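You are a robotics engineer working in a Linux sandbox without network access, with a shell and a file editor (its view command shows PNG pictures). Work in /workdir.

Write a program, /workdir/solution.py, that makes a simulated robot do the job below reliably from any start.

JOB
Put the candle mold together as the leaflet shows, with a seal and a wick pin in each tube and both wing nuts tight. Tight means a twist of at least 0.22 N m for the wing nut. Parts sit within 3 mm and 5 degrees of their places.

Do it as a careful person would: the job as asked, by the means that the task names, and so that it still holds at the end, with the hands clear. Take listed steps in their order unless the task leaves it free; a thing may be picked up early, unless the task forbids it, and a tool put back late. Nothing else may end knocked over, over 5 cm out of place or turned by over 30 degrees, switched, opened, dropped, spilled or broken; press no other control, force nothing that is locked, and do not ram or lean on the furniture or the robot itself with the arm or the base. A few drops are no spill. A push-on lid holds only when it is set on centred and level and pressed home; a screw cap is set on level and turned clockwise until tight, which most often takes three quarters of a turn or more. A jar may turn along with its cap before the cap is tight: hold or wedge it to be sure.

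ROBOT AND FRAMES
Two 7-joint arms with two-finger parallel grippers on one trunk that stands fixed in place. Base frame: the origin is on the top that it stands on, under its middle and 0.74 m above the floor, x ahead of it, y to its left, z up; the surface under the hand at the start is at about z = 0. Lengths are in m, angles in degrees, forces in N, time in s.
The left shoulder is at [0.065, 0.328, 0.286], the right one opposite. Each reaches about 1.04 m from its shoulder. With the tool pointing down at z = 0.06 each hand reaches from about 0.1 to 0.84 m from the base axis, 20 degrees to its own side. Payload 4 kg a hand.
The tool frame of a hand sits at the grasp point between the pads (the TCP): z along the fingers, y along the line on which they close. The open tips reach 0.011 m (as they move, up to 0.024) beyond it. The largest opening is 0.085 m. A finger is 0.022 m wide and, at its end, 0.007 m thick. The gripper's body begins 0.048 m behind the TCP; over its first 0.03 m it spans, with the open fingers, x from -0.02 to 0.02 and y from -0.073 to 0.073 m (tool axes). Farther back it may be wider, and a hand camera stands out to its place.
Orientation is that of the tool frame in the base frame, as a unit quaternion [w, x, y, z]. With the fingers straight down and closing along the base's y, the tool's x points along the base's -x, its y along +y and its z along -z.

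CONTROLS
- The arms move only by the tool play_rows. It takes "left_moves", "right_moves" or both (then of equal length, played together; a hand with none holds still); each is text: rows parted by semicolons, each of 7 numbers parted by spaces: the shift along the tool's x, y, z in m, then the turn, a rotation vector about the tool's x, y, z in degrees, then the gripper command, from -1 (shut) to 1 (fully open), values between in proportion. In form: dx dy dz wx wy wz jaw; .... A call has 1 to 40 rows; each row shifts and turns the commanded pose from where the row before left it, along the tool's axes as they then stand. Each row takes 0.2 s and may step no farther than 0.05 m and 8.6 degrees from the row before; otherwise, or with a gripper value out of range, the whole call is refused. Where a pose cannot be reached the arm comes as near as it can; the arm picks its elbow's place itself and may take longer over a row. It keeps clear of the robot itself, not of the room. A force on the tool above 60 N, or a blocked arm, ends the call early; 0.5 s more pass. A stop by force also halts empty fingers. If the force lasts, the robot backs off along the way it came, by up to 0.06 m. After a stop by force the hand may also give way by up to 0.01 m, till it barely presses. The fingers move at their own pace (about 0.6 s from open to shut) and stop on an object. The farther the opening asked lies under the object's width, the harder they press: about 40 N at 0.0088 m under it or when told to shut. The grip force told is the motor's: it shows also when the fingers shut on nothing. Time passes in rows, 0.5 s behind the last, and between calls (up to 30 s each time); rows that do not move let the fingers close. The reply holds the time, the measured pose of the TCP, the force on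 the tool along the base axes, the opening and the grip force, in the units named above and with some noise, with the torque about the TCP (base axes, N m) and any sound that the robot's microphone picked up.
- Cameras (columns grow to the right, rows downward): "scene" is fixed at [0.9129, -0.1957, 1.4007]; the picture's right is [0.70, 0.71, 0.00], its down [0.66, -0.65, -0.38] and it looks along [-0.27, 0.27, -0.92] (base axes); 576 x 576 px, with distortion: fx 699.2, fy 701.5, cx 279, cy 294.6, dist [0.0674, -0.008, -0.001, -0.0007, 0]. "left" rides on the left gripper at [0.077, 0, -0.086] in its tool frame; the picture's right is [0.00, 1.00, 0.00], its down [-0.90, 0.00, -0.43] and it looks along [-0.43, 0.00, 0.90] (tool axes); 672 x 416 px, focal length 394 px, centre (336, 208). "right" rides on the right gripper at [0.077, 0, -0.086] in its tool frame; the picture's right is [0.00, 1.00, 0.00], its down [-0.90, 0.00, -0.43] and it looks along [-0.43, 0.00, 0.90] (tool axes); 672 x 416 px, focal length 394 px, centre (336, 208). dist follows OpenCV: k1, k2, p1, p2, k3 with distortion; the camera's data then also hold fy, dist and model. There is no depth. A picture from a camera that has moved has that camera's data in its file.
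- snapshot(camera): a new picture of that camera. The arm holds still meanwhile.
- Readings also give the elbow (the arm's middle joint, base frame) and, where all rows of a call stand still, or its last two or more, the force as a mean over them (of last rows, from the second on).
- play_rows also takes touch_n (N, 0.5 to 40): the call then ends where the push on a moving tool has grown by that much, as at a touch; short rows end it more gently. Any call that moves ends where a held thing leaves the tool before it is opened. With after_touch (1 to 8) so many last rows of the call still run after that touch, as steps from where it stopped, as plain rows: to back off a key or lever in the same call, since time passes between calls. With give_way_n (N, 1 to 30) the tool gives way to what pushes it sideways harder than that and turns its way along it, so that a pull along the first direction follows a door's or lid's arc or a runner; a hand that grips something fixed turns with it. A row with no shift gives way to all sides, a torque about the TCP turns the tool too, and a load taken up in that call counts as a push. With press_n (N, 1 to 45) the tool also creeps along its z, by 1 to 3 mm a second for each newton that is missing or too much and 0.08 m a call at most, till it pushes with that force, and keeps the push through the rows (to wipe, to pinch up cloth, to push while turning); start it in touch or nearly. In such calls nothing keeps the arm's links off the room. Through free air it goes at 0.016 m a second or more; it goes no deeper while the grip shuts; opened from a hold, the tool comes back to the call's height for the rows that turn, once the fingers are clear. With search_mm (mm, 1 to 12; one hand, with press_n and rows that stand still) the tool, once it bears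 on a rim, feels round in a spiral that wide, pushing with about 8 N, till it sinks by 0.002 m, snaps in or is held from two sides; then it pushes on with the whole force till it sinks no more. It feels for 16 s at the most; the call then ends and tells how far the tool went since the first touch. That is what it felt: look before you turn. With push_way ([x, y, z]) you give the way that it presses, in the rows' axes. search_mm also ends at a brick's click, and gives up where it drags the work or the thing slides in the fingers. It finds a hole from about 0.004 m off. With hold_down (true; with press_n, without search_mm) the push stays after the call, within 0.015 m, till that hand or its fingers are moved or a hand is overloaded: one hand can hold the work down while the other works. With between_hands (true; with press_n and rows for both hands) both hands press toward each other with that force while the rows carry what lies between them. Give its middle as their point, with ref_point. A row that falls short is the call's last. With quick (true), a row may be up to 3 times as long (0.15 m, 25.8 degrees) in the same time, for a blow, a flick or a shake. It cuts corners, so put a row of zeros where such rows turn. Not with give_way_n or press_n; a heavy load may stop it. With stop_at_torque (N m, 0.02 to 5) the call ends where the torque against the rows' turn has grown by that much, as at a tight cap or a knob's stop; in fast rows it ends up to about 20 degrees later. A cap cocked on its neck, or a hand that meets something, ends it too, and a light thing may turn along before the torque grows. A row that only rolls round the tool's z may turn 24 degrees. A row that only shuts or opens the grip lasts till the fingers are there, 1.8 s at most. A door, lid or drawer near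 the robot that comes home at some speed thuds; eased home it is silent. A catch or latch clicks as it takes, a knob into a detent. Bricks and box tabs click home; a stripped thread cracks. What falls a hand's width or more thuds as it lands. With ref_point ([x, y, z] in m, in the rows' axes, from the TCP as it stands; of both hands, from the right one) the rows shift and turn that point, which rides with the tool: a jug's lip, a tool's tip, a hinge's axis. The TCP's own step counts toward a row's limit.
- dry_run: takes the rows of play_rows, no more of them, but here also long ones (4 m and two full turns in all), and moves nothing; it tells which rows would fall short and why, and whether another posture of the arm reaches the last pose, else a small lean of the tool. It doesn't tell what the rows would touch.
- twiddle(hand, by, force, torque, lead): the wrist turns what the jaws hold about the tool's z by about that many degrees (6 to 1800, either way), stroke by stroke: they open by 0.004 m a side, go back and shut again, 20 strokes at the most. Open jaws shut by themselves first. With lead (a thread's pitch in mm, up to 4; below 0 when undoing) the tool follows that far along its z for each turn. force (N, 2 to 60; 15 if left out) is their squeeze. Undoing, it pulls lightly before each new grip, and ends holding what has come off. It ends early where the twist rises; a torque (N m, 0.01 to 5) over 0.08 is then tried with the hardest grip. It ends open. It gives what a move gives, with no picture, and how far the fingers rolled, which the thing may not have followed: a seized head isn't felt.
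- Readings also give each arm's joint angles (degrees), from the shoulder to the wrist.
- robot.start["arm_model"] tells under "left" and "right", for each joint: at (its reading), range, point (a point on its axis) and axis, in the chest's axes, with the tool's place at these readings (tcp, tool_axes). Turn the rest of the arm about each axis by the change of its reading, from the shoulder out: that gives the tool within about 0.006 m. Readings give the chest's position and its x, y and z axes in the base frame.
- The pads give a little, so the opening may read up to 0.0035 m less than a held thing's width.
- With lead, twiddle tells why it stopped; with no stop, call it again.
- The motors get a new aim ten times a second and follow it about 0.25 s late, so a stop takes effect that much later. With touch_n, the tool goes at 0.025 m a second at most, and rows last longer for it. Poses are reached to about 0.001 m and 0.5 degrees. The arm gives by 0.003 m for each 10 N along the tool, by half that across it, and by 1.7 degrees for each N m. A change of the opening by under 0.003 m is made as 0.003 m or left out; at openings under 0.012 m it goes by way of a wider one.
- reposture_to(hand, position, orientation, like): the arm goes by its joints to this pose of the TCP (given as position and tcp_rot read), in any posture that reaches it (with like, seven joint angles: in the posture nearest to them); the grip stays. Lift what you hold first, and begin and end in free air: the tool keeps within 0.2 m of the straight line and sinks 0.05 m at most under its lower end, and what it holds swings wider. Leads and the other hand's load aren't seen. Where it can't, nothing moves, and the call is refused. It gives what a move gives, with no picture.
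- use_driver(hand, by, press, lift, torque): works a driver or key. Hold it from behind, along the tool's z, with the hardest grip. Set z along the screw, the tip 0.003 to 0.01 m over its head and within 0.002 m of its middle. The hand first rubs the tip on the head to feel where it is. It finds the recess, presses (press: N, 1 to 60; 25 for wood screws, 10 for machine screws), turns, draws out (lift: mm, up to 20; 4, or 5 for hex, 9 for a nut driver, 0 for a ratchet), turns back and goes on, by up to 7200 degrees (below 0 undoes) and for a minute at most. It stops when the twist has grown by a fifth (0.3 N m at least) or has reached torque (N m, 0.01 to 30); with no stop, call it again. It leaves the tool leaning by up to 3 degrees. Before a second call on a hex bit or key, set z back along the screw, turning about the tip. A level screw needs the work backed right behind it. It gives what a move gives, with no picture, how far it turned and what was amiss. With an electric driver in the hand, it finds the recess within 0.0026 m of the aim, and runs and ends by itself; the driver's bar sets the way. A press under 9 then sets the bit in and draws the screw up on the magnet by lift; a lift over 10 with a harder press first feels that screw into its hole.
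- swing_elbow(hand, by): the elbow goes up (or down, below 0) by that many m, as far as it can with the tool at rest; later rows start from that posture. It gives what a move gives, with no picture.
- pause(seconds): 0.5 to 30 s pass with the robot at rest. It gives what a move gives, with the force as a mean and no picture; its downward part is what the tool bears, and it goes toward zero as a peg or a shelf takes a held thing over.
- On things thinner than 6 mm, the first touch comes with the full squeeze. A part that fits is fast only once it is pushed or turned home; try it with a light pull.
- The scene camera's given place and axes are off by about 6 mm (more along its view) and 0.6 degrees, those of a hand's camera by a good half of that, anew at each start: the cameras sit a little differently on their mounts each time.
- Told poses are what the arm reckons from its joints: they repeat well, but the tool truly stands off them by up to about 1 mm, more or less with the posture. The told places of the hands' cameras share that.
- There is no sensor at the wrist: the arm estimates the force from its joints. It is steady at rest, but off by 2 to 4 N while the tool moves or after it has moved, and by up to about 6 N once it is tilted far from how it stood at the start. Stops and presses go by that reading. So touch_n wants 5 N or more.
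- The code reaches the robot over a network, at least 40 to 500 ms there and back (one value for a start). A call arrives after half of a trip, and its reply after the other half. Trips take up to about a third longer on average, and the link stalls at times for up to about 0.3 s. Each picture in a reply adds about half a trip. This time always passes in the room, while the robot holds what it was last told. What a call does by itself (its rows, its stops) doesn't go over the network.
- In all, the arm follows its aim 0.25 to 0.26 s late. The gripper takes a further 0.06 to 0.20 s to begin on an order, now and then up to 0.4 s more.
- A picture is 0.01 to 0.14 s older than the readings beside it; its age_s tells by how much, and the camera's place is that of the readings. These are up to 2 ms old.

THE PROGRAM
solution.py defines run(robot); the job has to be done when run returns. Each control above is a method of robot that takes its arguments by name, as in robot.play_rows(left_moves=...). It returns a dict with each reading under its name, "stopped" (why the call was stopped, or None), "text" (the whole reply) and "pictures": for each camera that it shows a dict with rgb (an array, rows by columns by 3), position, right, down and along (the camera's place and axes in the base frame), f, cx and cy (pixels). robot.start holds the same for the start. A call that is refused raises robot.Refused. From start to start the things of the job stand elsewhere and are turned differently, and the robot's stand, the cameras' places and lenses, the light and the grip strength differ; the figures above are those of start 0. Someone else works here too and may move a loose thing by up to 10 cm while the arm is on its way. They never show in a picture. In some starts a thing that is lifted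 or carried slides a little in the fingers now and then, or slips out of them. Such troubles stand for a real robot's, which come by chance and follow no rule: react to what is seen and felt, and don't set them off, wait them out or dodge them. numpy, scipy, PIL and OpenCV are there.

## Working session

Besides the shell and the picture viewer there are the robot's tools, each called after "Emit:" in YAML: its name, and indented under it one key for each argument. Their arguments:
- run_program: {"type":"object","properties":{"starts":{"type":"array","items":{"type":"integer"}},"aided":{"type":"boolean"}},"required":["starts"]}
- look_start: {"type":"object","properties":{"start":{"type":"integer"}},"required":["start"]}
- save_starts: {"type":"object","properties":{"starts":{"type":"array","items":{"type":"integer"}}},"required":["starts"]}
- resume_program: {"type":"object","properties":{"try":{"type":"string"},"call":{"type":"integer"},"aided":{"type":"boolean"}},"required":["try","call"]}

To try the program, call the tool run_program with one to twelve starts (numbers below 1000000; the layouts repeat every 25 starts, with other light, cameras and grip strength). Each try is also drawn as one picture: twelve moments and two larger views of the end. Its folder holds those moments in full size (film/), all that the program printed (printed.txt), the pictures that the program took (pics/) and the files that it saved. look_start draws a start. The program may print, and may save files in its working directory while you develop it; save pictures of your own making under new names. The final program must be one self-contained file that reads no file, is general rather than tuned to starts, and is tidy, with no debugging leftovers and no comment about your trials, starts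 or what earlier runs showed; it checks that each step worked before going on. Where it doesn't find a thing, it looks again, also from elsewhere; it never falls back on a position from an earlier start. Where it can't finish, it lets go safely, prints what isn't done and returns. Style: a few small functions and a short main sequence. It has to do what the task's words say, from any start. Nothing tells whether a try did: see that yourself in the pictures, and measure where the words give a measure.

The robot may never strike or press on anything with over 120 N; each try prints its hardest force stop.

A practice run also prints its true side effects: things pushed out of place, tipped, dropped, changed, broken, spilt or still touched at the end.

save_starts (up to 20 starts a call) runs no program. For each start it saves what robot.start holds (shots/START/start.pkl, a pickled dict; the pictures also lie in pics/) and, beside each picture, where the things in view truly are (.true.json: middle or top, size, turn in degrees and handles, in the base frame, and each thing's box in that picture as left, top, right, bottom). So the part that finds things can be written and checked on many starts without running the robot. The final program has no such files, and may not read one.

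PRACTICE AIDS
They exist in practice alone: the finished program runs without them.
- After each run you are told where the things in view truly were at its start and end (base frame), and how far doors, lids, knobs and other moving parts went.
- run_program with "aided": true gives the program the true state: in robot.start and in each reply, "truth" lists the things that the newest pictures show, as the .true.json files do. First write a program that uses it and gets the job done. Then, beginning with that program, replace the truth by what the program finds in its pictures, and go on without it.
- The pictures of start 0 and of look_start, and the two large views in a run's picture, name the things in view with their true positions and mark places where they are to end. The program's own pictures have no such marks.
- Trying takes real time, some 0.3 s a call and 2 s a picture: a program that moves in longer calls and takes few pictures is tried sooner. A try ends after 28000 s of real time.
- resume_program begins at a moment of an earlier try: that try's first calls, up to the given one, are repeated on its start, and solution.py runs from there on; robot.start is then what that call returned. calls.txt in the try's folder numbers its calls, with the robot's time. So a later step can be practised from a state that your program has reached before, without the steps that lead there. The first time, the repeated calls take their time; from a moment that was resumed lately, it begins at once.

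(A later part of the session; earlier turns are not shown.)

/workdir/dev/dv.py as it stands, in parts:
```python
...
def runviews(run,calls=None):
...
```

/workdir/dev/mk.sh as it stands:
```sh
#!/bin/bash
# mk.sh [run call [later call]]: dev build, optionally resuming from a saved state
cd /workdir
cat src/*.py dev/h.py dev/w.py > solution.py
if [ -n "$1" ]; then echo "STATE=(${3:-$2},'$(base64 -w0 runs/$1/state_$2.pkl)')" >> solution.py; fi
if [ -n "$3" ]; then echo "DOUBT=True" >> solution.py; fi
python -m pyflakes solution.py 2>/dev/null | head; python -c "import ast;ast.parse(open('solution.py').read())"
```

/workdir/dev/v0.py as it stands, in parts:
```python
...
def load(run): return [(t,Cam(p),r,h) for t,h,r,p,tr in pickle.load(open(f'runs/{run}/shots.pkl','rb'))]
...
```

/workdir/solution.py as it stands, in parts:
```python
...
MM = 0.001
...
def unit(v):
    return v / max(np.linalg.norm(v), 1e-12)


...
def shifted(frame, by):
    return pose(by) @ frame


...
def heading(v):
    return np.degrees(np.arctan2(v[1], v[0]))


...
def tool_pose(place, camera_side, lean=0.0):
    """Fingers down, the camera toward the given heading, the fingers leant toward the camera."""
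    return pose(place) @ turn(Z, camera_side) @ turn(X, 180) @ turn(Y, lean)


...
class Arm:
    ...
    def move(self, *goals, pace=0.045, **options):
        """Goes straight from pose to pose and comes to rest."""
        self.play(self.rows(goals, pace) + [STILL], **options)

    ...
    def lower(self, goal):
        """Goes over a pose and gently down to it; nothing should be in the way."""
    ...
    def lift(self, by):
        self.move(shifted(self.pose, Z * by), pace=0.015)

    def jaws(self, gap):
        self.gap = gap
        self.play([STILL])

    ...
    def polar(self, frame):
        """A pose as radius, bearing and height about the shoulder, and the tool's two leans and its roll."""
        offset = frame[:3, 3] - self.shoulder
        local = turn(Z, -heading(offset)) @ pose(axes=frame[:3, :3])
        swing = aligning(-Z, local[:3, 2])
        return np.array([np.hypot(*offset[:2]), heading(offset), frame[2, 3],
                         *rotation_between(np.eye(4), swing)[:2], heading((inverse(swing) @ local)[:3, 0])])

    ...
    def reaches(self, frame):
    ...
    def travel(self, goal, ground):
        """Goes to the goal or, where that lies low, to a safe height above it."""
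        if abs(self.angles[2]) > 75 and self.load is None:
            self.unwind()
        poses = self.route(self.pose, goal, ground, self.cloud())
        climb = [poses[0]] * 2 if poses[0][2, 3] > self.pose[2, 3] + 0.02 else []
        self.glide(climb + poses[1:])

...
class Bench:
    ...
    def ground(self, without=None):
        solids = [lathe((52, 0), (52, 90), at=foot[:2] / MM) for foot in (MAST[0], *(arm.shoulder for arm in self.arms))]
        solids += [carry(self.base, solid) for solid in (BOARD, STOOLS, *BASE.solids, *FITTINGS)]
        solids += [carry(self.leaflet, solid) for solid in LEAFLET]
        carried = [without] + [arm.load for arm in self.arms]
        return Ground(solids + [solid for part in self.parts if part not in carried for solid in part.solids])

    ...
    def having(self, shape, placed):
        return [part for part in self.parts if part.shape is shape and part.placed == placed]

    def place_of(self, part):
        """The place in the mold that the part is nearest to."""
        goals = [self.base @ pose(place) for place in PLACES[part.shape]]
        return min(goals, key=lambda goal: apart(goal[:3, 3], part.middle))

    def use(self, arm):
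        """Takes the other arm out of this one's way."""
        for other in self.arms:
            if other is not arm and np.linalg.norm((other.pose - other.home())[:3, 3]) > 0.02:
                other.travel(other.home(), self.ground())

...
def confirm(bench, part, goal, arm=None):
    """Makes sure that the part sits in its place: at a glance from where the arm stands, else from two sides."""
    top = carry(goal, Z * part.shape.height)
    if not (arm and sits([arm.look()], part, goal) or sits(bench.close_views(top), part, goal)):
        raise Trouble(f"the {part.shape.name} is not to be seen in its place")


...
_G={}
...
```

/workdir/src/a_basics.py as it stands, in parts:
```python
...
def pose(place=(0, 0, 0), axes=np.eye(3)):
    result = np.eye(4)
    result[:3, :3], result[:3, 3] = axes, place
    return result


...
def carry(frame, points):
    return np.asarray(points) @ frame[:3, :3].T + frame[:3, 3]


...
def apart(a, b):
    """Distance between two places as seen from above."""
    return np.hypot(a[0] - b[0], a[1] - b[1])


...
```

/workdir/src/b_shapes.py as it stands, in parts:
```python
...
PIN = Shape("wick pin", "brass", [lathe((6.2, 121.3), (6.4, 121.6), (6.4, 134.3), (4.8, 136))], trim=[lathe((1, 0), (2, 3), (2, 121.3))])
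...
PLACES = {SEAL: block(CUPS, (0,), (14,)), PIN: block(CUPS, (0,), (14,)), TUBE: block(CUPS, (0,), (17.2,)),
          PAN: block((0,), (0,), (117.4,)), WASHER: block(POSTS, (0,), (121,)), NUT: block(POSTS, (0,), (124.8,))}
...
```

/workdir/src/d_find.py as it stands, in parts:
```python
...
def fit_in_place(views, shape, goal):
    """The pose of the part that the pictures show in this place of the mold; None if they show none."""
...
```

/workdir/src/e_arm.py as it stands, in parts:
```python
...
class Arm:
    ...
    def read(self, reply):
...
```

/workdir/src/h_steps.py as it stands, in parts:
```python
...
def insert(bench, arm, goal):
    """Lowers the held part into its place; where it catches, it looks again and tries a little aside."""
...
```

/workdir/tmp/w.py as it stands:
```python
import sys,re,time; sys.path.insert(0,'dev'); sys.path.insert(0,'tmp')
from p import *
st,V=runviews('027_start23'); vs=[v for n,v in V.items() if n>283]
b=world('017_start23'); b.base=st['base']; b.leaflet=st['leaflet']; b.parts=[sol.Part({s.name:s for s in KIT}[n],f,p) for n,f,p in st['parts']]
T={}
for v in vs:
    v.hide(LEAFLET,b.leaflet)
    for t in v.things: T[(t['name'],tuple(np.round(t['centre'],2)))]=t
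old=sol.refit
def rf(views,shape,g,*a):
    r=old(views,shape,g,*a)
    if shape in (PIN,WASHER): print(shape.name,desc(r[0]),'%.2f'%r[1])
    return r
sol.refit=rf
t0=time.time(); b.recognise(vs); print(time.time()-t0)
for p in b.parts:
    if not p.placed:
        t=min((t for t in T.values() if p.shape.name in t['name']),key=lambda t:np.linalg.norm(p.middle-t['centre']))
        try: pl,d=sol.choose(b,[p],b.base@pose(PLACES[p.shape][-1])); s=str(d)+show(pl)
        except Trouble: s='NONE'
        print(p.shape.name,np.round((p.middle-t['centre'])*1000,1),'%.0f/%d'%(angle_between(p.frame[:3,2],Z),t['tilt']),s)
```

```bash
cd /workdir && cat tmp/j.py | head -20; cat > tmp/pl.py <<'E'
import sys; sys.path.insert(0,'dev'); sys.path.insert(0,'tmp')
from dv import *
import re
def one(run):
    T=open(f'runs/{run}/dev.txt').read(); secs=[]
    for sec in re.split(r'(?=#\d+ \S+ =====)',T):
        if (m:=re.match(r'#(\d+) \S+ ===== (\d+) straighten',sec)): secs.append((int(m[1]),int(m[2]),[(int(a),int(t),int(n)) for a,t,n in re.findall(r'#(\d+) (\d+)s +fit_in_place wick pin n(\d)',sec)]))
    want=set()
    for c,k,fits in secs: want|=set(range(c+1,fits[-1][0]+1))
    st,V=runviews(run,want); res={}
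    for c,k,fits in secs:
        s=pickle.load(open(f'runs/{run}/state_{c}.pkl','rb')); i=(k-17)%4 if k<30 else (k-30)%4
        B=s['base']; pin=[f for n,f,p in s['parts'] if n=='wick pin'][i]
        goal=min((B@pose(p) for p in PLACES[PIN]),key=lambda g:apart(g[:3,3],pin[:3,3]))
        for j,(a,t,n) in enumerate(fits):
            vs=[V[x] for x in sorted(V) if x<=a][-n:]
            f=fit_in_place(vs,PIN,goal)
            if f is None: continue
            H=((carry(f,Z*PIN.height)-carry(goal,Z*PIN.height))@B[:3,:3])[:2]*1000
            res.setdefault(i,[]).append((k,j,t,n,H))
    return run,res
if __name__=='__main__':
    out=dict(one(r) for r in sys.argv[2:]); pickle.dump(out,open(sys.argv[1],'wb'))
E
time python tmp/pl.py tmp/leans.pkl $(ls runs | grep "^03[89]" | grep -v 113); cat > tmp/pl2.py <<'E'
import pickle,numpy as np,sys
D=pickle.load(open(sys.argv[1],'rb'))
for run,res in D.items():
    for i,seq in res.items():
        seq=[s for s in seq if s[0]>=30]
        if len(seq)>3 or len(sys.argv)>2: print(run[9:],i,' '.join(('|| ' if j==0 else '> ')+'%.1f@%.0f'%(np.hypot(*H),np.degrees(np.arctan2(H[1],H[0]))) for k,j,t,n,H in seq))
E
python tmp/pl2.py tmp/leans.pkl all
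```

```text
import sys; sys.path.insert(0,'dev')
from dv import *
def rawlog(run):
    out=[]
    with open(f'/workdir/runs/{run}/log.pkl','rb') as f:
        while True:
            try: out.append(pickle.load(f))
            except Exception: return out
if __name__=='__main__':
    h=sys.argv[4] if len(sys.argv)>4 else 'left'
    for n,name,args,r in rawlog(sys.argv[1]):
        if int(sys.argv[2])<=n<=int(sys.argv[3]) and isinstance(r,dict) and 'left_position' in r: print(n,name[:5],r['time_s'],r[h+'_position'],r[h+'_joint angles'],'e',r[h+'_elbow'],'F',r[h+'_wrist_force'],'w',r[h+'_gripper_width'])
102 0 || 8.1@152 > 4.5@-21 || 4.6@-10
102 1 || 8.6@70 > 3.8@-96 || 3.8@-62
102 2 || 8.7@85 > 4.6@-91 || 4.2@-99
102 3 || 7.5@84 > 4.2@-62 || 3.7@-55
104 0 || 10.4@-83 > 4.7@135 || 6.8@150 > 2.9@-28
104 1 || 7.6@113 > 4.9@-76 > 5.3@134 > 3.1@-79 || 3.4@-80
104 2 || 7.7@126 > 4.3@-63 || 4.4@-63
104 3 || 8.8@19 > 7.2@158 > 3.8@-4 || 4.1@-11
105 0 || 8.3@108 > 4.0@-79 || 3.4@-69
105 1 || 8.5@105 > 3.7@-48 || 3.1@-35
105 2 || 7.5@-37 > 5.4@107 > 7.5@-10 > 4.3@-173 || 4.1@-174
105 3 || 8.4@139 > 3.5@-59 || 3.5@-56
107 0 || 8.7@107 > 3.8@-73 || 3.3@-70
107 1 || 9.3@-75 > 5.6@77 > 6.1@-55 > 4.8@88 || 5.2@89 > 8.7@-28 > 6.0@116 > 3.2@-51
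107 2 || 8.7@86 > 4.2@-118 || 3.9@-135
107 3 || 8.0@100 > 4.6@-92 || 4.8@-85
108 0 || 8.4@52 > 3.8@-155 || 4.4@-159
108 1 || 8.6@90 > 4.1@-63 || 4.4@-71
108 2 || 8.3@-21 > 5.2@124 > 5.9@-20 > 7.1@99 || 4.7@-58
108 3 || 8.6@161 > 4.3@-19 || 4.3@-26
110 0 || 8.3@-1 > 3.2@-178 || 2.5@-169
110 1 || 9.3@97 > 3.1@-117 || 3.3@-130
110 2 || 8.9@116 > 3.9@-104 || 3.9@-104
110 3 || 9.2@126 > 3.5@-52 || 3.0@-70
117 0 || 10.1@-84 > 4.3@107 || 5.9@112 > 4.0@-48
117 1 || 8.0@99 > 5.6@-130 > 7.4@111 > 3.9@-70 || 4.5@-76
117 2 || 9.6@-101 > 3.9@97 || 5.0@93 > 5.5@-128 > 4.8@68 > 6.8@-165
117 3 || 8.4@22 > 4.7@-164 || 4.7@-174
122 0 || 8.9@-127 > 4.6@86 || 5.9@80 > 6.8@-150 > 3.5@77
122 1 || 10.6@-83 > 4.2@107 || 5.6@100 > 4.6@-106
122 2 || 10.0@-48 > 4.5@111 || 5.3@91 > 5.3@-121 > 6.9@120 > 4.6@-47
122 3 || 8.7@-33 > 4.7@140 || 6.0@129 > 4.4@-87
100 0 || 8.1@103 > 4.0@-85 || 3.4@-69
100 1 || 8.2@121 > 3.1@-68 || 3.4@-73
100 2 || 8.3@166 > 3.6@-11 || 4.3@-10
100 3 || 8.6@118 > 3.4@-65 || 4.0@-73
101 0 || 8.4@92 > 4.3@-119 || 5.8@-119 > 8.3@119 > 3.1@-46
101 1 || 8.1@98 > 4.4@-85 || 4.9@-92 > 7.0@43 > 5.2@-116 > 7.5@13
101 2 || 8.3@118 > 4.1@-39 || 5.0@-29 > 7.7@117 > 5.0@-32 > 5.2@113
101 3 || 8.7@77 > 4.9@-107 > 8.0@15 > 4.5@-175 || 4.7@-163
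103 0 || 9.8@-103 > 4.3@93 || 5.4@92 > 6.5@-150 > 6.0@78 > 3.6@-104
103 1 || 7.2@71 > 4.5@-136 || 6.0@-161 > 7.2@81 > 3.6@-111
103 2 || 7.0@130 > 4.3@-54 || 4.6@-62
103 3 || 8.4@37 > 5.0@180 > 6.9@52 > 6.6@171 || 4.9@88 > 3.7@-111
106 0 || 8.5@126 > 3.6@-75 || 3.6@-88
106 1 || 8.6@106 > 4.2@-66 || 4.3@-57
106 2 || 8.2@29 > 3.3@-139 || 3.4@-131
106 3 || 8.7@107 > 3.0@-76 || 3.0@-62
109 0 || 8.8@37 > 3.8@-153 || 4.1@-146
109 1 || 8.6@47 > 4.6@-113 || 5.0@-120 > 4.3@51
109 2 || 8.5@71 > 3.0@-99 || 3.8@-114
109 3 || 8.3@94 > 8.3@-136 > 4.6@45 || 4.5@38
111 0 || 7.4@21 > 4.0@-140 || 5.0@-92 > 7.6@28 > 4.6@-131
111 1 || 9.7@116 > 7.0@-6 > 5.2@126 > 7.7@10 || 3.9@-167
111 2 || 10.7@129 > 5.3@-65 > 5.7@76 > 7.0@-46 || 4.8@138
111 3 || 8.1@29 > 3.3@-162 || 2.7@-146
114 0 || 8.0@-135 > 8.5@92 > 2.8@-102 || 3.6@-137
114 1 || 8.1@86 > 3.3@-87 || 3.3@-72
114 2 || 10.0@-84 > 4.2@104 || 4.7@101
114 3 || 9.7@-94 > 4.9@114 > 4.4@-65 || 4.7@-68
115 0 || 8.4@108 > 4.6@-109 || 5.0@-98 > 8.5@143 > 7.2@24 > 3.9@-124
115 1 || 7.8@128 > 4.8@-65 > 4.1@91 || 4.8@98 > 6.3@-131 > 5.6@102 > 7.7@-126
115 2 || 9.0@63 > 5.3@-154 > 4.5@59 || 6.0@64 > 8.2@-175 > 3.3@-12
115 3 || 8.6@83 > 4.7@-110 || 6.5@-113 > 4.6@37
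116 0 || 8.5@61 > 4.1@-96 || 4.4@-102
116 1 || 8.4@42 > 3.7@-108 || 4.0@-91
116 2 || 8.1@43 > 5.1@-112 > 7.4@124 > 3.6@-46 || 3.4@-40
116 3 || 8.7@-165 > 3.2@17 || 3.6@23
119 0 || 8.1@116 > 4.2@-62 || 5.0@-77 > 7.5@59 > 4.2@-142
119 1 || 8.3@40 > 5.4@173 > 6.3@51 > 6.2@-173 || 7.6@80 > 4.9@-120 > 6.8@118 > 4.0@-78
119 2 || 8.5@7 > 4.6@150 || 5.7@121 > 4.6@-30
119 3 || 8.0@97 > 4.7@-115 || 5.3@-109 > 7.6@125 > 3.2@-66
121 0 || 8.8@-15 > 3.4@-162 || 4.1@-150
121 1 || 8.4@135 > 3.2@-43 || 3.8@-37
121 2 || 8.5@-159 > 2.3@14 || 1.8@15
121 3 || 9.0@77 > 2.9@-73 || 2.9@-77
real	1m11.326s
user	1m6.670s
sys	0m3.902s
```

```bash
cd /workdir && ls runs/039_start115/state_* | sort -t_ -k3 -n | tail -3; cat dev/h.py | head -40; cat > tmp/exp_pin.py <<'E'

def _lean(bench, pin, arm):
    up = bench.place_of(pin); confirm(bench, pin, up, arm)
    tr=_G['robot'].truth; tr=[u for u in (tr['things'] if isinstance(tr,dict) else tr or []) if u['name']=='wick pin' and apart(u['centre'],up[:3,3])<.012]
    return carry(pin.frame, Z * PIN.height) - carry(up, Z * PIN.height), (tr[0]['tilt'], tr[0]['centre']) if tr else None
def _push(bench, pin, lean, target, play, pace):
    up = bench.place_of(pin); way = unit((target - lean) * (1, 1, 0))
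    tools = [tool_pose(carry(up, Z * (PIN.height + 0.017)), heading(way) + side) for side in (-90, 90)]
    arm, tool = [(arm, tool) for arm in bench.arms for tool in sorted(tools, key=lambda tool: abs(arm.polar(tool)[5])) if arm.reaches(tool)][0]
    bench.use(arm); arm.gap = 20.8 * MM
    arm.travel(shifted(tool, lean), bench.ground()); arm.lower(shifted(tool, lean))
    if play < 3: arm.jaws((12.8 + 2 * play) * MM)
    arm.move(shifted(tool, target + way * (arm.opening - 12.8 * MM) / 2), pace=pace)
    err = (arm.pose - tool)[:3, 3] - way * (arm.opening - 12.8 * MM) / 2; w = arm.opening
    arm.lift(0.035)
    return arm, err, w
def assemble(bench):
    rng = np.random.default_rng(SEED); rec = []
    pins = bench.having(PIN, placed=True)
    for cycle in range(CYCLES):
        for i, pin in enumerate(pins):
            old, tr0 = _lean(bench, pin, None); lean = old
            v = VARIANTS[(cycle + i) % len(VARIANTS)]
            if np.linalg.norm(lean) < 4.8 * MM:
                a = rng.uniform(0, 6.28)
                arm, _, _ = _push(bench, pin, lean, rng.choice([6, 8.5]) * MM * np.array([np.cos(a), np.sin(a), 0]), 0.9, 0.002)
                lean, _ = _lean(bench, pin, arm)
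            arm, err, w = _push(bench, pin, lean, -unit(lean * (1, 1, 0)) * v[1] * MM, v[0], v[2])
            new, tr1 = _lean(bench, pin, arm)
            rec.append((cycle, i, v, old, lean, err, w, new, tr0, tr1)); _pickle.dump((bench.base, rec), open('rec.pkl', 'wb'))
SEED=1; CYCLES=25; VARIANTS=[(4,3,.002),(0.9,3,.002),(0.9,3.8,.002),(0.9,2.2,.002),(0.9,3,.02)]
E
N=$(ls runs/039_start115/state_* | sed 's/.*state_//;s/.pkl//' | sort -n | tail -2 | head -1); echo $N; dev/mk.sh 039_start115 $N; cat tmp/exp_pin.py >> solution.py
```

```text
runs/039_start115/state_916.pkl
runs/039_start115/state_933.pkl
runs/039_start115/state_945.pkl


# ================= dev harness
import pickle as _pickle, time as _time, traceback as _tb
np.set_printoptions(precision=4,suppress=True,linewidth=200)
_LOG=open('dev.txt','w'); _print=print
def log(*a): _print(*a,file=_LOG,flush=True)
def desc(F): return 'p %s tilt %.1f>%.0f yaw %.1f'%(np.round(F[:3,3]*1000,1),angle_between(F[:3,2],Z),heading(F[:3,2]),heading(F[:3,0]))
def _strip(r):
    r=dict(r); r['pictures']={k:{a:b for a,b in p.items() if a!='rgb'} for k,p in r.get('pictures',{}).items()}; return r
class Spy:
    def __init__(s,robot,n=0):
        s._r=robot; s.start=robot.start; s.Refused=robot.Refused; s.n=n; s.f=open('log.pkl','wb'); s.last=robot.start; s.truth=robot.start.get('truth')
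        _pickle.dump((n,'start',{},_strip(robot.start)),s.f)
    def __getattr__(s,name):
        def call(**k):
            s.n+=1
            try: r=getattr(s._r,name)(**k)
            except s.Refused as e:
                _pickle.dump((s.n,name,k,str(e)),s.f); log('   REFUSED',s.n,name,e); raise
            _pickle.dump((s.n,name,k,_strip(r)),s.f); s.f.flush()
            if 'time_s' in r and 'left_position' in r: s.last=r
            if r.get('truth'): s.truth=r['truth']
            if r.get('stopped'): log('   #%d %s stopped: %s'%(s.n,name,r['stopped']))
            return r
        return call
933
```

```bash
cd /workdir && ls && cat tmp/exp_pin.py && cat dev/mk.sh && tail -5 solution.py && wc -l src/*.py
```

```text
bak
dev
pics
runs
shots
solution.py
src
start0
tmp

def _lean(bench, pin, arm):
    up = bench.place_of(pin); confirm(bench, pin, up, arm)
    tr=_G['robot'].truth; tr=[u for u in (tr['things'] if isinstance(tr,dict) else tr or []) if u['name']=='wick pin' and apart(u['centre'],up[:3,3])<.012]
    return carry(pin.frame, Z * PIN.height) - carry(up, Z * PIN.height), (tr[0]['tilt'], tr[0]['centre']) if tr else None
def _push(bench, pin, lean, target, play, pace):
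    up = bench.place_of(pin); way = unit((target - lean) * (1, 1, 0))
    tools = [tool_pose(carry(up, Z * (PIN.height + 0.017)), heading(way) + side) for side in (-90, 90)]
    arm, tool = [(arm, tool) for arm in bench.arms for tool in sorted(tools, key=lambda tool: abs(arm.polar(tool)[5])) if arm.reaches(tool)][0]
    bench.use(arm); arm.gap = 20.8 * MM
    arm.travel(shifted(tool, lean), bench.ground()); arm.lower(shifted(tool, lean))
    if play < 3: arm.jaws((12.8 + 2 * play) * MM)
    arm.move(shifted(tool, target + way * (arm.opening - 12.8 * MM) / 2), pace=pace)
    err = (arm.pose - tool)[:3, 3] - way * (arm.opening - 12.8 * MM) / 2; w = arm.opening
    arm.lift(0.035)
    return arm, err, w
def assemble(bench):
    rng = np.random.default_rng(SEED); rec = []
    pins = bench.having(PIN, placed=True)
    for cycle in range(CYCLES):
        for i, pin in enumerate(pins):
            old, tr0 = _lean(bench, pin, None); lean = old
            v = VARIANTS[(cycle + i) % len(VARIANTS)]
            if np.linalg.norm(lean) < 4.8 * MM:
                a = rng.uniform(0, 6.28)
                arm, _, _ = _push(bench, pin, lean, rng.choice([6, 8.5]) * MM * np.array([np.cos(a), np.sin(a), 0]), 0.9, 0.002)
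                lean, _ = _lean(bench, pin, arm)
            arm, err, w = _push(bench, pin, lean, -unit(lean * (1, 1, 0)) * v[1] * MM, v[0], v[2])
            new, tr1 = _lean(bench, pin, arm)
            rec.append((cycle, i, v, old, lean, err, w, new, tr0, tr1)); _pickle.dump((bench.base, rec), open('rec.pkl', 'wb'))
SEED=1; CYCLES=25; VARIANTS=[(4,3,.002),(0.9,3,.002),(0.9,3.8,.002),(0.9,2.2,.002),(0.9,3,.02)]
#!/bin/bash
# mk.sh [run call [later call]]: dev build, optionally resuming from a saved state
cd /workdir
cat src/*.py dev/h.py dev/w.py > solution.py
if [ -n "$1" ]; then echo "STATE=(${3:-$2},'$(base64 -w0 runs/$1/state_$2.pkl)')" >> solution.py; fi
if [ -n "$3" ]; then echo "DOUBT=True" >> solution.py; fi
python -m pyflakes solution.py 2>/dev/null | head; python -c "import ast;ast.parse(open('solution.py').read())"
                lean, _ = _lean(bench, pin, arm)
            arm, err, w = _push(bench, pin, lean, -unit(lean * (1, 1, 0)) * v[1] * MM, v[0], v[2])
            new, tr1 = _lean(bench, pin, arm)
            rec.append((cycle, i, v, old, lean, err, w, new, tr0, tr1)); _pickle.dump((bench.base, rec), open('rec.pkl', 'wb'))
SEED=1; CYCLES=25; VARIANTS=[(4,3,.002),(0.9,3,.002),(0.9,3.8,.002),(0.9,2.2,.002),(0.9,3,.02)]
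   97 src/a_basics.py
  119 src/b_shapes.py
  209 src/c_vision.py
  186 src/d_find.py
  302 src/e_arm.py
  188 src/f_bench.py
  207 src/g_plan.py
  407 src/h_steps.py
 1715 total
```

```bash
cd /workdir && cat src/h_steps.py
```

```text
# ---------------------------------------------------------------- handling a part

@dataclass(frozen=True)
class Way:
    """How a part goes in (mm over its place): where to look, where it meets its guide, where it counts as in."""
    look: float
    guide: float
    home: float


WAYS = {SEAL: Way(28, 5, 3.8), PIN: Way(32, 17.5, 4), TUBE: Way(36, 14.5, 4), PAN: Way(39, 16, 4),
        WASHER: Way(52, 12.5, 8.5), NUT: Way(40, 8.5, 11)}
PROBES = MM * np.array([(0, 0, 0), (0, 0, 0), (2, 0, 0), (-2, 0, 0), (0, 2, 0), (0, -2, 0), (4, 0, 0), (-4, 0, 0)])


def skim_floor(arm, width):
    """Feels for the ground just below, and stays where the tips will graze it once they are shut to this width."""
    start, stretch = arm.pose, tip_reach(width) - tip_reach(arm.opening)
    above = arm.feel(shifted(start, -Z * (stretch + 6 * MM)), force=6, pace=0.001)
    arm.move(shifted(start, Z * max(above - 7.5 * MM, -3.5 * MM)), pace=0.005)


def grasp(bench, plan):
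    """Comes down to the part, looks once more from close by and shuts the fingers on it."""
    arm, part = plan.arm, plan.part
    bench.use(arm)
    part.frame, arm.gap = plan.start.frame, plan.start.gap
    arm.travel(shifted(part.frame @ plan.grip, 0.035 * Z), bench.ground())
    arm.lower(shifted(part.frame @ plan.grip, 0.035 * Z))
    if not part.placed:
        bench.inspect(part, [arm.look()], tilt=3)
    tool = part.frame @ plan.grip
    arm.lower(tool)
    if carry(part.frame @ plan.hold.axis, Z * plan.hold.height * MM)[2] < bench.floor(part.shape)(part.middle) + 8.5 * MM:
        skim_floor(arm, plan.hold.width * MM)
    arm.jaws(max(plan.hold.width - plan.hold.squeeze, 0) * MM)
    if not plan.hold.has(arm.opening):
        arm.mishaps.append(tool)
        raise Trouble(f"the fingers did not get hold of the {part.shape.name}")
    arm.load, arm.grip, arm.plan = part, inverse(arm.pose) @ part.frame, plan


def check_load(arm):
    """Measures how the part sits in the fingers; returns the picture, with the part hidden.

    Of a pin or a nut so little shows that only a slide downward can be told, and a nut may not stand out at all.
    """
    view, shape = arm.look(), arm.load.shape
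    level, sideways = turn(Z, heading(arm.pose[:3, 1]) + 90), {PIN: 0.1, WASHER: 0.3, NUT: 0.6}.get(shape, 1.5)
    slips = [((sideways, 0.7, 1.5), 0.3, 6), ((sideways, 0.7, 6), 0.3, 22)]
    slips += [((4, 0.7, 4), (0.3, 8, 0.3), 22)] * (shape not in (PIN, NUT))
    frame, share = first_good([locate([view], shape, arm.pose @ arm.grip, *slip, level) for slip in slips])
    if share > SEEN:
        arm.grip = inverse(arm.pose) @ frame
    elif shape is not NUT or not arm.plan.hold.has(arm.opening):
        raise Trouble(f"the {shape.name} is not in the fingers as it was")
    view.hide(shape.solids + shape.trim, arm.pose @ arm.grip)
    return view


def bring(bench, arm, frame):
    """Lifts the part and carries it to a safe height over this pose."""
    arm.lift(0.04)
    arm.travel(frame @ inverse(arm.grip), bench.ground())


def let_go(arm, gap):
    """Opens the fingers and draws them up, clear of the part."""
    part = arm.load
    part.frame, arm.load = arm.pose @ arm.grip, None
    arm.jaws(gap)
    arm.lift(0.04)


def set_down(arm, stance):
    """Sets the held part down in about this stance."""
    tool = stance.frame @ inverse(arm.grip)
    arm.lower(shifted(tool, 0.012 * Z))
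    arm.feel(shifted(tool, -MM * Z), force=6, pace=0.002)
    let_go(arm, stance.gap)


def offset_of_mold(bench, view, shape, goal):
    """How far the place for a part lies from where it was thought, by a landmark in the picture."""
    if shape is PAN:
        return np.zeros(3)
    if shape is PIN:
        mark, frame = SEAL, pose(goal[:3, 3])
    elif shape in STUDS:
        mark, frame = STUDS[shape], pose([*goal[:2, 3], bench.base[2, 3]])
    else:
        mark, frame, view = BASE, bench.base, bench.hide_fitted(view)
    starts = [frame] + [shifted(frame, aside) for aside in lathe((2, 0), steps=6)]
    found, share = first_good([locate([view], mark, start, (1.5, 1.5, 0), 0, 5) for start in starts])
    return (found - frame)[:3, 3] * (share > 0.45)


def insert(bench, arm, goal):
    """Lowers the held part into its place; where it catches, it looks again and tries a little aside."""
    shape, way = arm.load.shape, WAYS[arm.load.shape]
    for probe in PROBES:
        arm.lower(shifted(goal @ inverse(arm.grip), way.look * MM * Z))
        offset = offset_of_mold(bench, check_load(arm), shape, goal)
        tool = shifted(goal @ inverse(arm.grip), offset + arm.pose[:3, :3] @ probe)
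        arm.settle(shifted(tool, (way.guide + 8) * MM * Z))
        sunk = arm.feel(shifted(tool, -2 * MM * Z), force=6, pace=0.0015) < (way.home + 2) * MM
        if sunk and (shape is not NUT or start_thread(arm)):
            return
        arm.move(shifted(tool, way.look * MM * Z), pace=0.01)
    raise Trouble(f"the {shape.name} does not go into its place")


def slip_over_pin(bench, arm, goal):
    """Lowers a tube's mouth past the head of its wick pin, halfway to where that leans."""
    heads = [carry(pin.frame, Z * PIN.height) - goal[:3, 3] for pin in bench.having(PIN, placed=True)]
    arm.lower(shifted(goal @ inverse(arm.grip), min(heads, key=np.linalg.norm) * (0.5, 0.5, 0.85)))


def is_home(shape, frame, goal):
    return (apart(frame[:3, 3], goal[:3, 3]) < 3 * MM and abs(frame[2, 3] - goal[2, 3]) < WAYS[shape].home * MM
            and (shape is PIN or angle_between(frame[:3, 2], Z) < 5))


def sits(views, part, goal):
    """Whether the pictures show the part in this place; if so, it counts as placed."""
    frame = fit_in_place(views, part.shape, goal)
    if frame is not None and is_home(part.shape, frame, goal):
        part.frame, part.placed = frame, True
        return True
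    return False


def confirm(bench, part, goal, arm=None):
    """Makes sure that the part sits in its place: at a glance from where the arm stands, else from two sides."""
    top = carry(goal, Z * part.shape.height)
    if not (arm and sits([arm.look()], part, goal) or sits(bench.close_views(top), part, goal)):
        raise Trouble(f"the {part.shape.name} is not to be seen in its place")


def plan_touching(bench, part, hold):
    plan = best_plan(bench, part, hold)
    if plan is None:
        raise Trouble(f"no hand gets at the {part.shape.name}")
    bench.use(plan.arm)
    return plan


def rub(arm, radius):
    """Presses down while circling about where the tool stands."""
    circles = [shifted(arm.pose, carry(turn(Z, 30 * k), X * radius * min(k / 8, 1, (32 - k) / 8))) for k in range(1, 33)]
    arm.play(arm.rows(circles) + [STILL] * 3, press_n=12, push_way=(-Z @ arm.pose[:3, :3]).tolist())


def press_home(bench, seal):
    """Works a seal down into its cup with the shut finger tips."""
    seal.frame = bench.place_of(seal)
    plan = plan_touching(bench, seal, FINGER_TIPS)
    arm, tool = plan.arm, plan.start.frame @ plan.grip
    arm.gap = 0.0
    arm.travel(tool, bench.ground())
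    arm.lower(shifted(tool, 0.02 * Z))
    for radius in (3, 4.5):
        arm.move(shifted(tool, 0.008 * Z))
        arm.feel(shifted(tool, -0.01 * Z), pace=0.002)
        rub(arm, radius * MM)
        height = carry(arm.pose, hand_cloud(0.0))[:, 2].min() - seal.frame[2, 3] - SEAL.height
        if height < 0:
            break
    arm.lift(0.045)
    arm.jaws(0.05)
    if height > MM:
        raise Trouble("the seal does not go home")
    confirm(bench, seal, seal.frame, arm)


def straighten(bench, pin):
    """Pushes a leaning pin's head just past upright, which levers its foot to the middle of the seal."""
    upright, arm = bench.place_of(pin), None
    for _ in range(4):
        confirm(bench, pin, upright, arm)
        lean = carry(pin.frame, Z * PIN.height) - carry(upright, Z * PIN.height)
        tools = [tool_pose(carry(upright, Z * (PIN.height + 0.017)), heading(lean) + side) for side in (-90, 90)]
        options = [(arm, tool) for arm in bench.arms for tool in sorted(tools, key=lambda tool: abs(arm.polar(tool)[5]))
                   if arm.reaches(tool)]
        if np.linalg.norm(lean) < 4.8 * MM or not options:
            return
        (arm, tool), play = options[0], 4 * MM
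        bench.use(arm)
        arm.gap = HOLDS[PIN].width * MM + 2 * play
        arm.travel(shifted(tool, lean), bench.ground())
        arm.lower(shifted(tool, lean))
        arm.move(shifted(tool, -unit(lean) * (play + 3 * MM)), pace=0.002)
        arm.lift(0.035)


# ---------------------------------------------------------------- the wing nuts

PITCH = 1.25 * MM
TIGHT = 0.4


def rolls(degrees, step, sink=0.0):
    count = int(np.ceil(abs(degrees) / step))
    return [np.array([0, 0, sink, 0, 0, degrees]) / count] * count


def roll_back(arm, quarters):
    for _ in range(quarters):
        arm.play(rolls(-90, 23) + [STILL])
        arm.raise_elbow()


def start_thread(arm):
    """Turns the nut onto its stud under a light push, and tells by a light pull whether the thread took."""
    start = arm.pose
    arm.play(rolls(270, 15) + [STILL], press_n=4)
    turned_on = pose([*start[:2, 3], arm.pose[2, 3]], arm.pose[:3, :3])
    rise = arm.feel(shifted(turned_on, 0.012 * Z), force=10, pace=0.001) + 0.012
    if arm.stopped and rise < 4 * MM:
        arm.move(turned_on)
        return True
    roll_back(arm, round((arm.polar(start)[5] - arm.polar(arm.pose)[5]) / 90))
    return False


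def stroke(arm, centre, most=180):
    """Turns the nut on as far as the wrist goes, after a new grip where need be; centre sinks with it."""
    if arm.polar(arm.pose)[5] < -45:
        arm.jaws(0.043)
        roll_back(arm, 2)
        arm.move(pose(centre, (aligning(arm.pose[:3, 2], -Z) @ arm.pose)[:3, :3]))
        arm.jaws(0.0)
    if not HOLDS[NUT].has(arm.opening):
        raise Trouble("the fingers lost the wing nut")
    before = arm.polar(arm.pose)[5]
    degrees = min(before + 115, 180, most)
    arm.play(rolls(degrees, 8, PITCH * degrees / 360) + [STILL], stop_at_torque=TIGHT)
    degrees = before - arm.polar(arm.pose)[5]
    centre[2] -= PITCH * degrees / 360
    return degrees


def resists(arm):
    """Whether the nut has stopped the wrist or pried the fingers apart; either takes more twist than is asked for."""
    return "torque" in (arm.stopped or "") or arm.opening > 7 * MM


def run_down(arm):
    """Turns a started nut down until it nearly meets its washer."""
    centre, left = arm.pose[:3, 3].copy(), 5 * 360
    while left > 10:
        left -= stroke(arm, centre, left)
        if arm.stopped or resists(arm):
            break


def screw_tight(arm):
    """Turns the held nut until it twice resists with a firm twist."""
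    centre = arm.pose[:3, 3].copy()
    for _ in range(24):
        stroke(arm, centre)
        if resists(arm):
            arm.play(rolls(20, 3) + [STILL], stop_at_torque=TIGHT)
            if resists(arm):
                return
    raise Trouble("the wing nut does not get tight")


def tighten(bench, nut):
    """Screws a nut tight and makes sure that it has come all the way down."""
    goal = bench.place_of(nut)
    confirm(bench, nut, goal)
    plan = plan_touching(bench, nut, HOLDS[NUT])
    grasp(bench, plan)
    screw_tight(plan.arm)
    let_go(plan.arm, max(plan.end.gap, plan.arm.opening + 0.01))
    confirm(bench, nut, goal)
    if nut.frame[2, 3] > goal[2, 3] + 3.5 * MM:
        raise Trouble("the wing nut is not down on its washer")


# ---------------------------------------------------------------- the job

def choose(bench, parts, goal):
    """A plan for one of the parts, and whether it leads straight to the goal."""
    for detour, planner in enumerate((partial(plan_seating, goal=goal), plan_standing, plan_laying)):
        plan = easiest(planner(bench, part) for part in parts)
        if plan:
            return plan, not detour
    raise Trouble("no loose part of this kind is in sight and within reach")


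def take(bench, parts, goal):
    """Takes one of the parts so that it can go to the goal, after setting it down in a better pose where need be."""
    plan, _ = choose(bench, parts, goal)
    part, shape = plan.part, plan.part.shape
    for _ in range(5):
        bench.inspect(part, bench.close_views(carry(part.frame, shape.solids[0].mean(axis=0)), plan.arm))
        plan, direct = choose(bench, [part], goal)
        grasp(bench, plan)
        if direct:
            return plan
        bring(bench, plan.arm, plan.end.frame)
        set_down(plan.arm, plan.end)
        part.frame = at_rest(shape, part.frame, bench.floor(shape))
    raise Trouble(f"the {shape.name} does not come to lie so that it can be fitted")


def seat(bench, plan):
    """Takes the held part to its place and leaves it there."""
    arm, shape, goal = plan.arm, plan.part.shape, plan.end.frame
    if shape is NUT:
        goal = turned(goal, Z, 140 - arm.polar(goal @ plan.grip)[5], goal[:3, 3])
    bring(bench, arm, goal)
    check_load(arm)
    if shape is TUBE:
        slip_over_pin(bench, arm, goal)
    insert(bench, arm, goal)
    if shape is NUT:
        run_down(arm)
    let_go(arm, plan.end.gap)


def take_stock(bench, shape, place):
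    """Looks at everything anew; a part that has got to this place counts as placed unless it sits askew."""
    goal = bench.base @ pose(place)
    frame = fit_in_place(bench.close_views(carry(goal, Z * shape.height)), shape, goal)
    there = [] if frame is None else [Part(shape, frame, placed=True)]
    bench.parts = [part for part in bench.parts if part.placed] + there
    bench.look_again()
    for part in there:
        part.frame, part.placed = frame, is_home(shape, frame, bench.base @ pose(place))
    return any(part.placed for part in there)


def install(bench, shape, place):
    """Brings one part of this shape to a place in the mold; one that lies on that place goes first."""
    if bench.in_doubt and take_stock(bench, shape, place):
        return
    goal, loose = bench.base @ pose(place), bench.having(shape, placed=False)
    plan = take(bench, [part for part in loose if apart(part.middle, goal[:3, 3]) < 0.025] or loose, goal)
    seat(bench, plan)
    confirm(bench, plan.part, goal, plan.arm)


def put_back(bench, arm):
    """Returns the held part to where it came from; where the hand cannot make up for a slip, it goes as it came."""
    plan = arm.plan
    if not any(stances(arm, [plan.start.frame], plan.hold, inverse(arm.grip), bench.ground(), 4 * MM)):
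        arm.grip = inverse(plan.grip)
    bring(bench, arm, plan.start.frame)
    set_down(arm, plan.start)


def back_off(bench):
    """Frees the hands after trouble; a loose part that is still held is put back first."""
    for arm in bench.arms:
        with suppress(Trouble):
            arm.jaws(max(arm.gap - 4 * MM, 0.0) if arm.load else arm.gap)
            if arm.load and not arm.load.placed and arm.plan.hold.has(arm.opening):
                put_back(bench, arm)
        arm.load = None
        with suppress(Trouble):
            arm.jaws(max(arm.gap, min(arm.opening + 0.01, OPEN)))
            arm.lift(np.clip(bench.ground().rise(carry(arm.pose, arm.cloud())), 0, 0.04))
    bench.in_doubt = True


def persist(step, bench, *things):
    """Tries a step again and again, with free hands each time."""
    for tries_left in reversed(range(8)):
        try:
            return step(bench, *things)
        except (Trouble, bench.robot.Refused) as trouble:
            back_off(bench)
            if not tries_left:
                raise
            print(f"Trying again: {trouble}.")


def assemble(bench):
    """The leaflet's steps: each kind of part goes in, then its after-care follows."""
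    after_care = {SEAL: [(press_home, SEAL)], TUBE: [(straighten, PIN)], NUT: [(tighten, NUT)] * 2 + [(straighten, PIN)] * 2}
    for shape, places in PLACES.items():
        for place in places:
            persist(install, bench, shape, place)
        for step, kind in after_care.get(shape, ()):
            for part in bench.having(kind, placed=True):
                persist(step, bench, part)


def run(robot):
    bench = Bench(robot)
    try:
        for arm in bench.arms:
            arm.unwind()
        bench.get_bearings()
        assemble(bench)
        print("The mold is together and both wing nuts are tight.")
    except (Trouble, robot.Refused) as trouble:
        missing = {shape.name: count - len(bench.having(shape, placed=True)) for shape, count in KIT.items()}
        print(f"Not finished: {trouble}.", *(f"Not fitted: {count} x {name}." for name, count in missing.items() if count))
    if bench.base is not None:
        with suppress(Trouble, robot.Refused):
            bench.use(None)
```

Emit:
resume_program:
  try: "039_start115"
  call: 933
  aided: true

```text
start 115: the program ran to its end; ended at 4854 s after 1446 calls; force stops 0; side effects: none; picture: runs/040_start115/film.png
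truly, at the start (base frame, m): mold tube middle [0.239, -0.048, 0.059], turned -89.0 degrees; rubber seal middle [0.064, -0.155, 0.009], turned -69.0 degrees; wick pin middle [0.289, -0.089, 0.077], turned 44.0 degrees; mold tube middle [0.171, -0.084, 0.059], turned 44.0 degrees; rubber seal middle [0.114, -0.219, 0.009], turned -15.0 degrees; wick pin middle [0.231, -0.147, 0.077], turned 44.0 degrees; mold tube middle [0.512, 0.306, 0.059], turned -179.0 degrees; rubber seal middle [0.732, 0.15, 0.013], turned 119.0 degrees; wick pin middle [0.599, 0.208, 0.077], turned 44.0 degrees; mold tube middle [0.492, 0.417, 0.019], turned 43.0 degrees; rubber seal middle [0.805, 0.185, 0.009], turned 139.0 degrees; wick pin middle [0.656, 0.262, 0.077], turned 44.0 degrees; pouring pan middle [0.503, 0.014, 0.025], turned -122.0 degrees; fiber washer middle [0.207, -0.216, 0.021], turned 44.0 degrees; fiber washer middle [0.728, 0.281, 0.021], turned 44.0 degrees; wing nut middle [0.286, -0.2, 0.015], turned 87.0 degrees
truly, at the end (base frame, m): mold tube middle [0.385, 0.078, 0.076], turned -127.0 degrees; wick pin middle [0.341, 0.037, 0.091], turned 63.0 degrees; mold tube middle [0.427, 0.118, 0.076], turned 27.0 degrees; rubber seal middle [0.427, 0.118, 0.032], turned -49.0 degrees; wick pin middle [0.468, 0.154, 0.091], turned 91.0 degrees; mold tube middle [0.342, 0.038, 0.076], turned -179.0 degrees; wick pin middle [0.381, 0.077, 0.091], turned 31.0 degrees; mold tube middle [0.469, 0.157, 0.076], turned -106.0 degrees; wick pin middle [0.427, 0.115, 0.091], turned 26.0 degrees; pouring pan middle [0.407, 0.098, 0.134], turned 43.0 degrees; fiber washer middle [0.306, 0.003, 0.132], turned -14.0 degrees; fiber washer middle [0.506, 0.193, 0.132], turned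 16.0 degrees; wing nut middle [0.506, 0.193, 0.145], turned -82.0 degrees; wing nut middle [0.306, 0.003, 0.145], turned 68.0 degrees
The mold is together and both wing nuts are tight.
```

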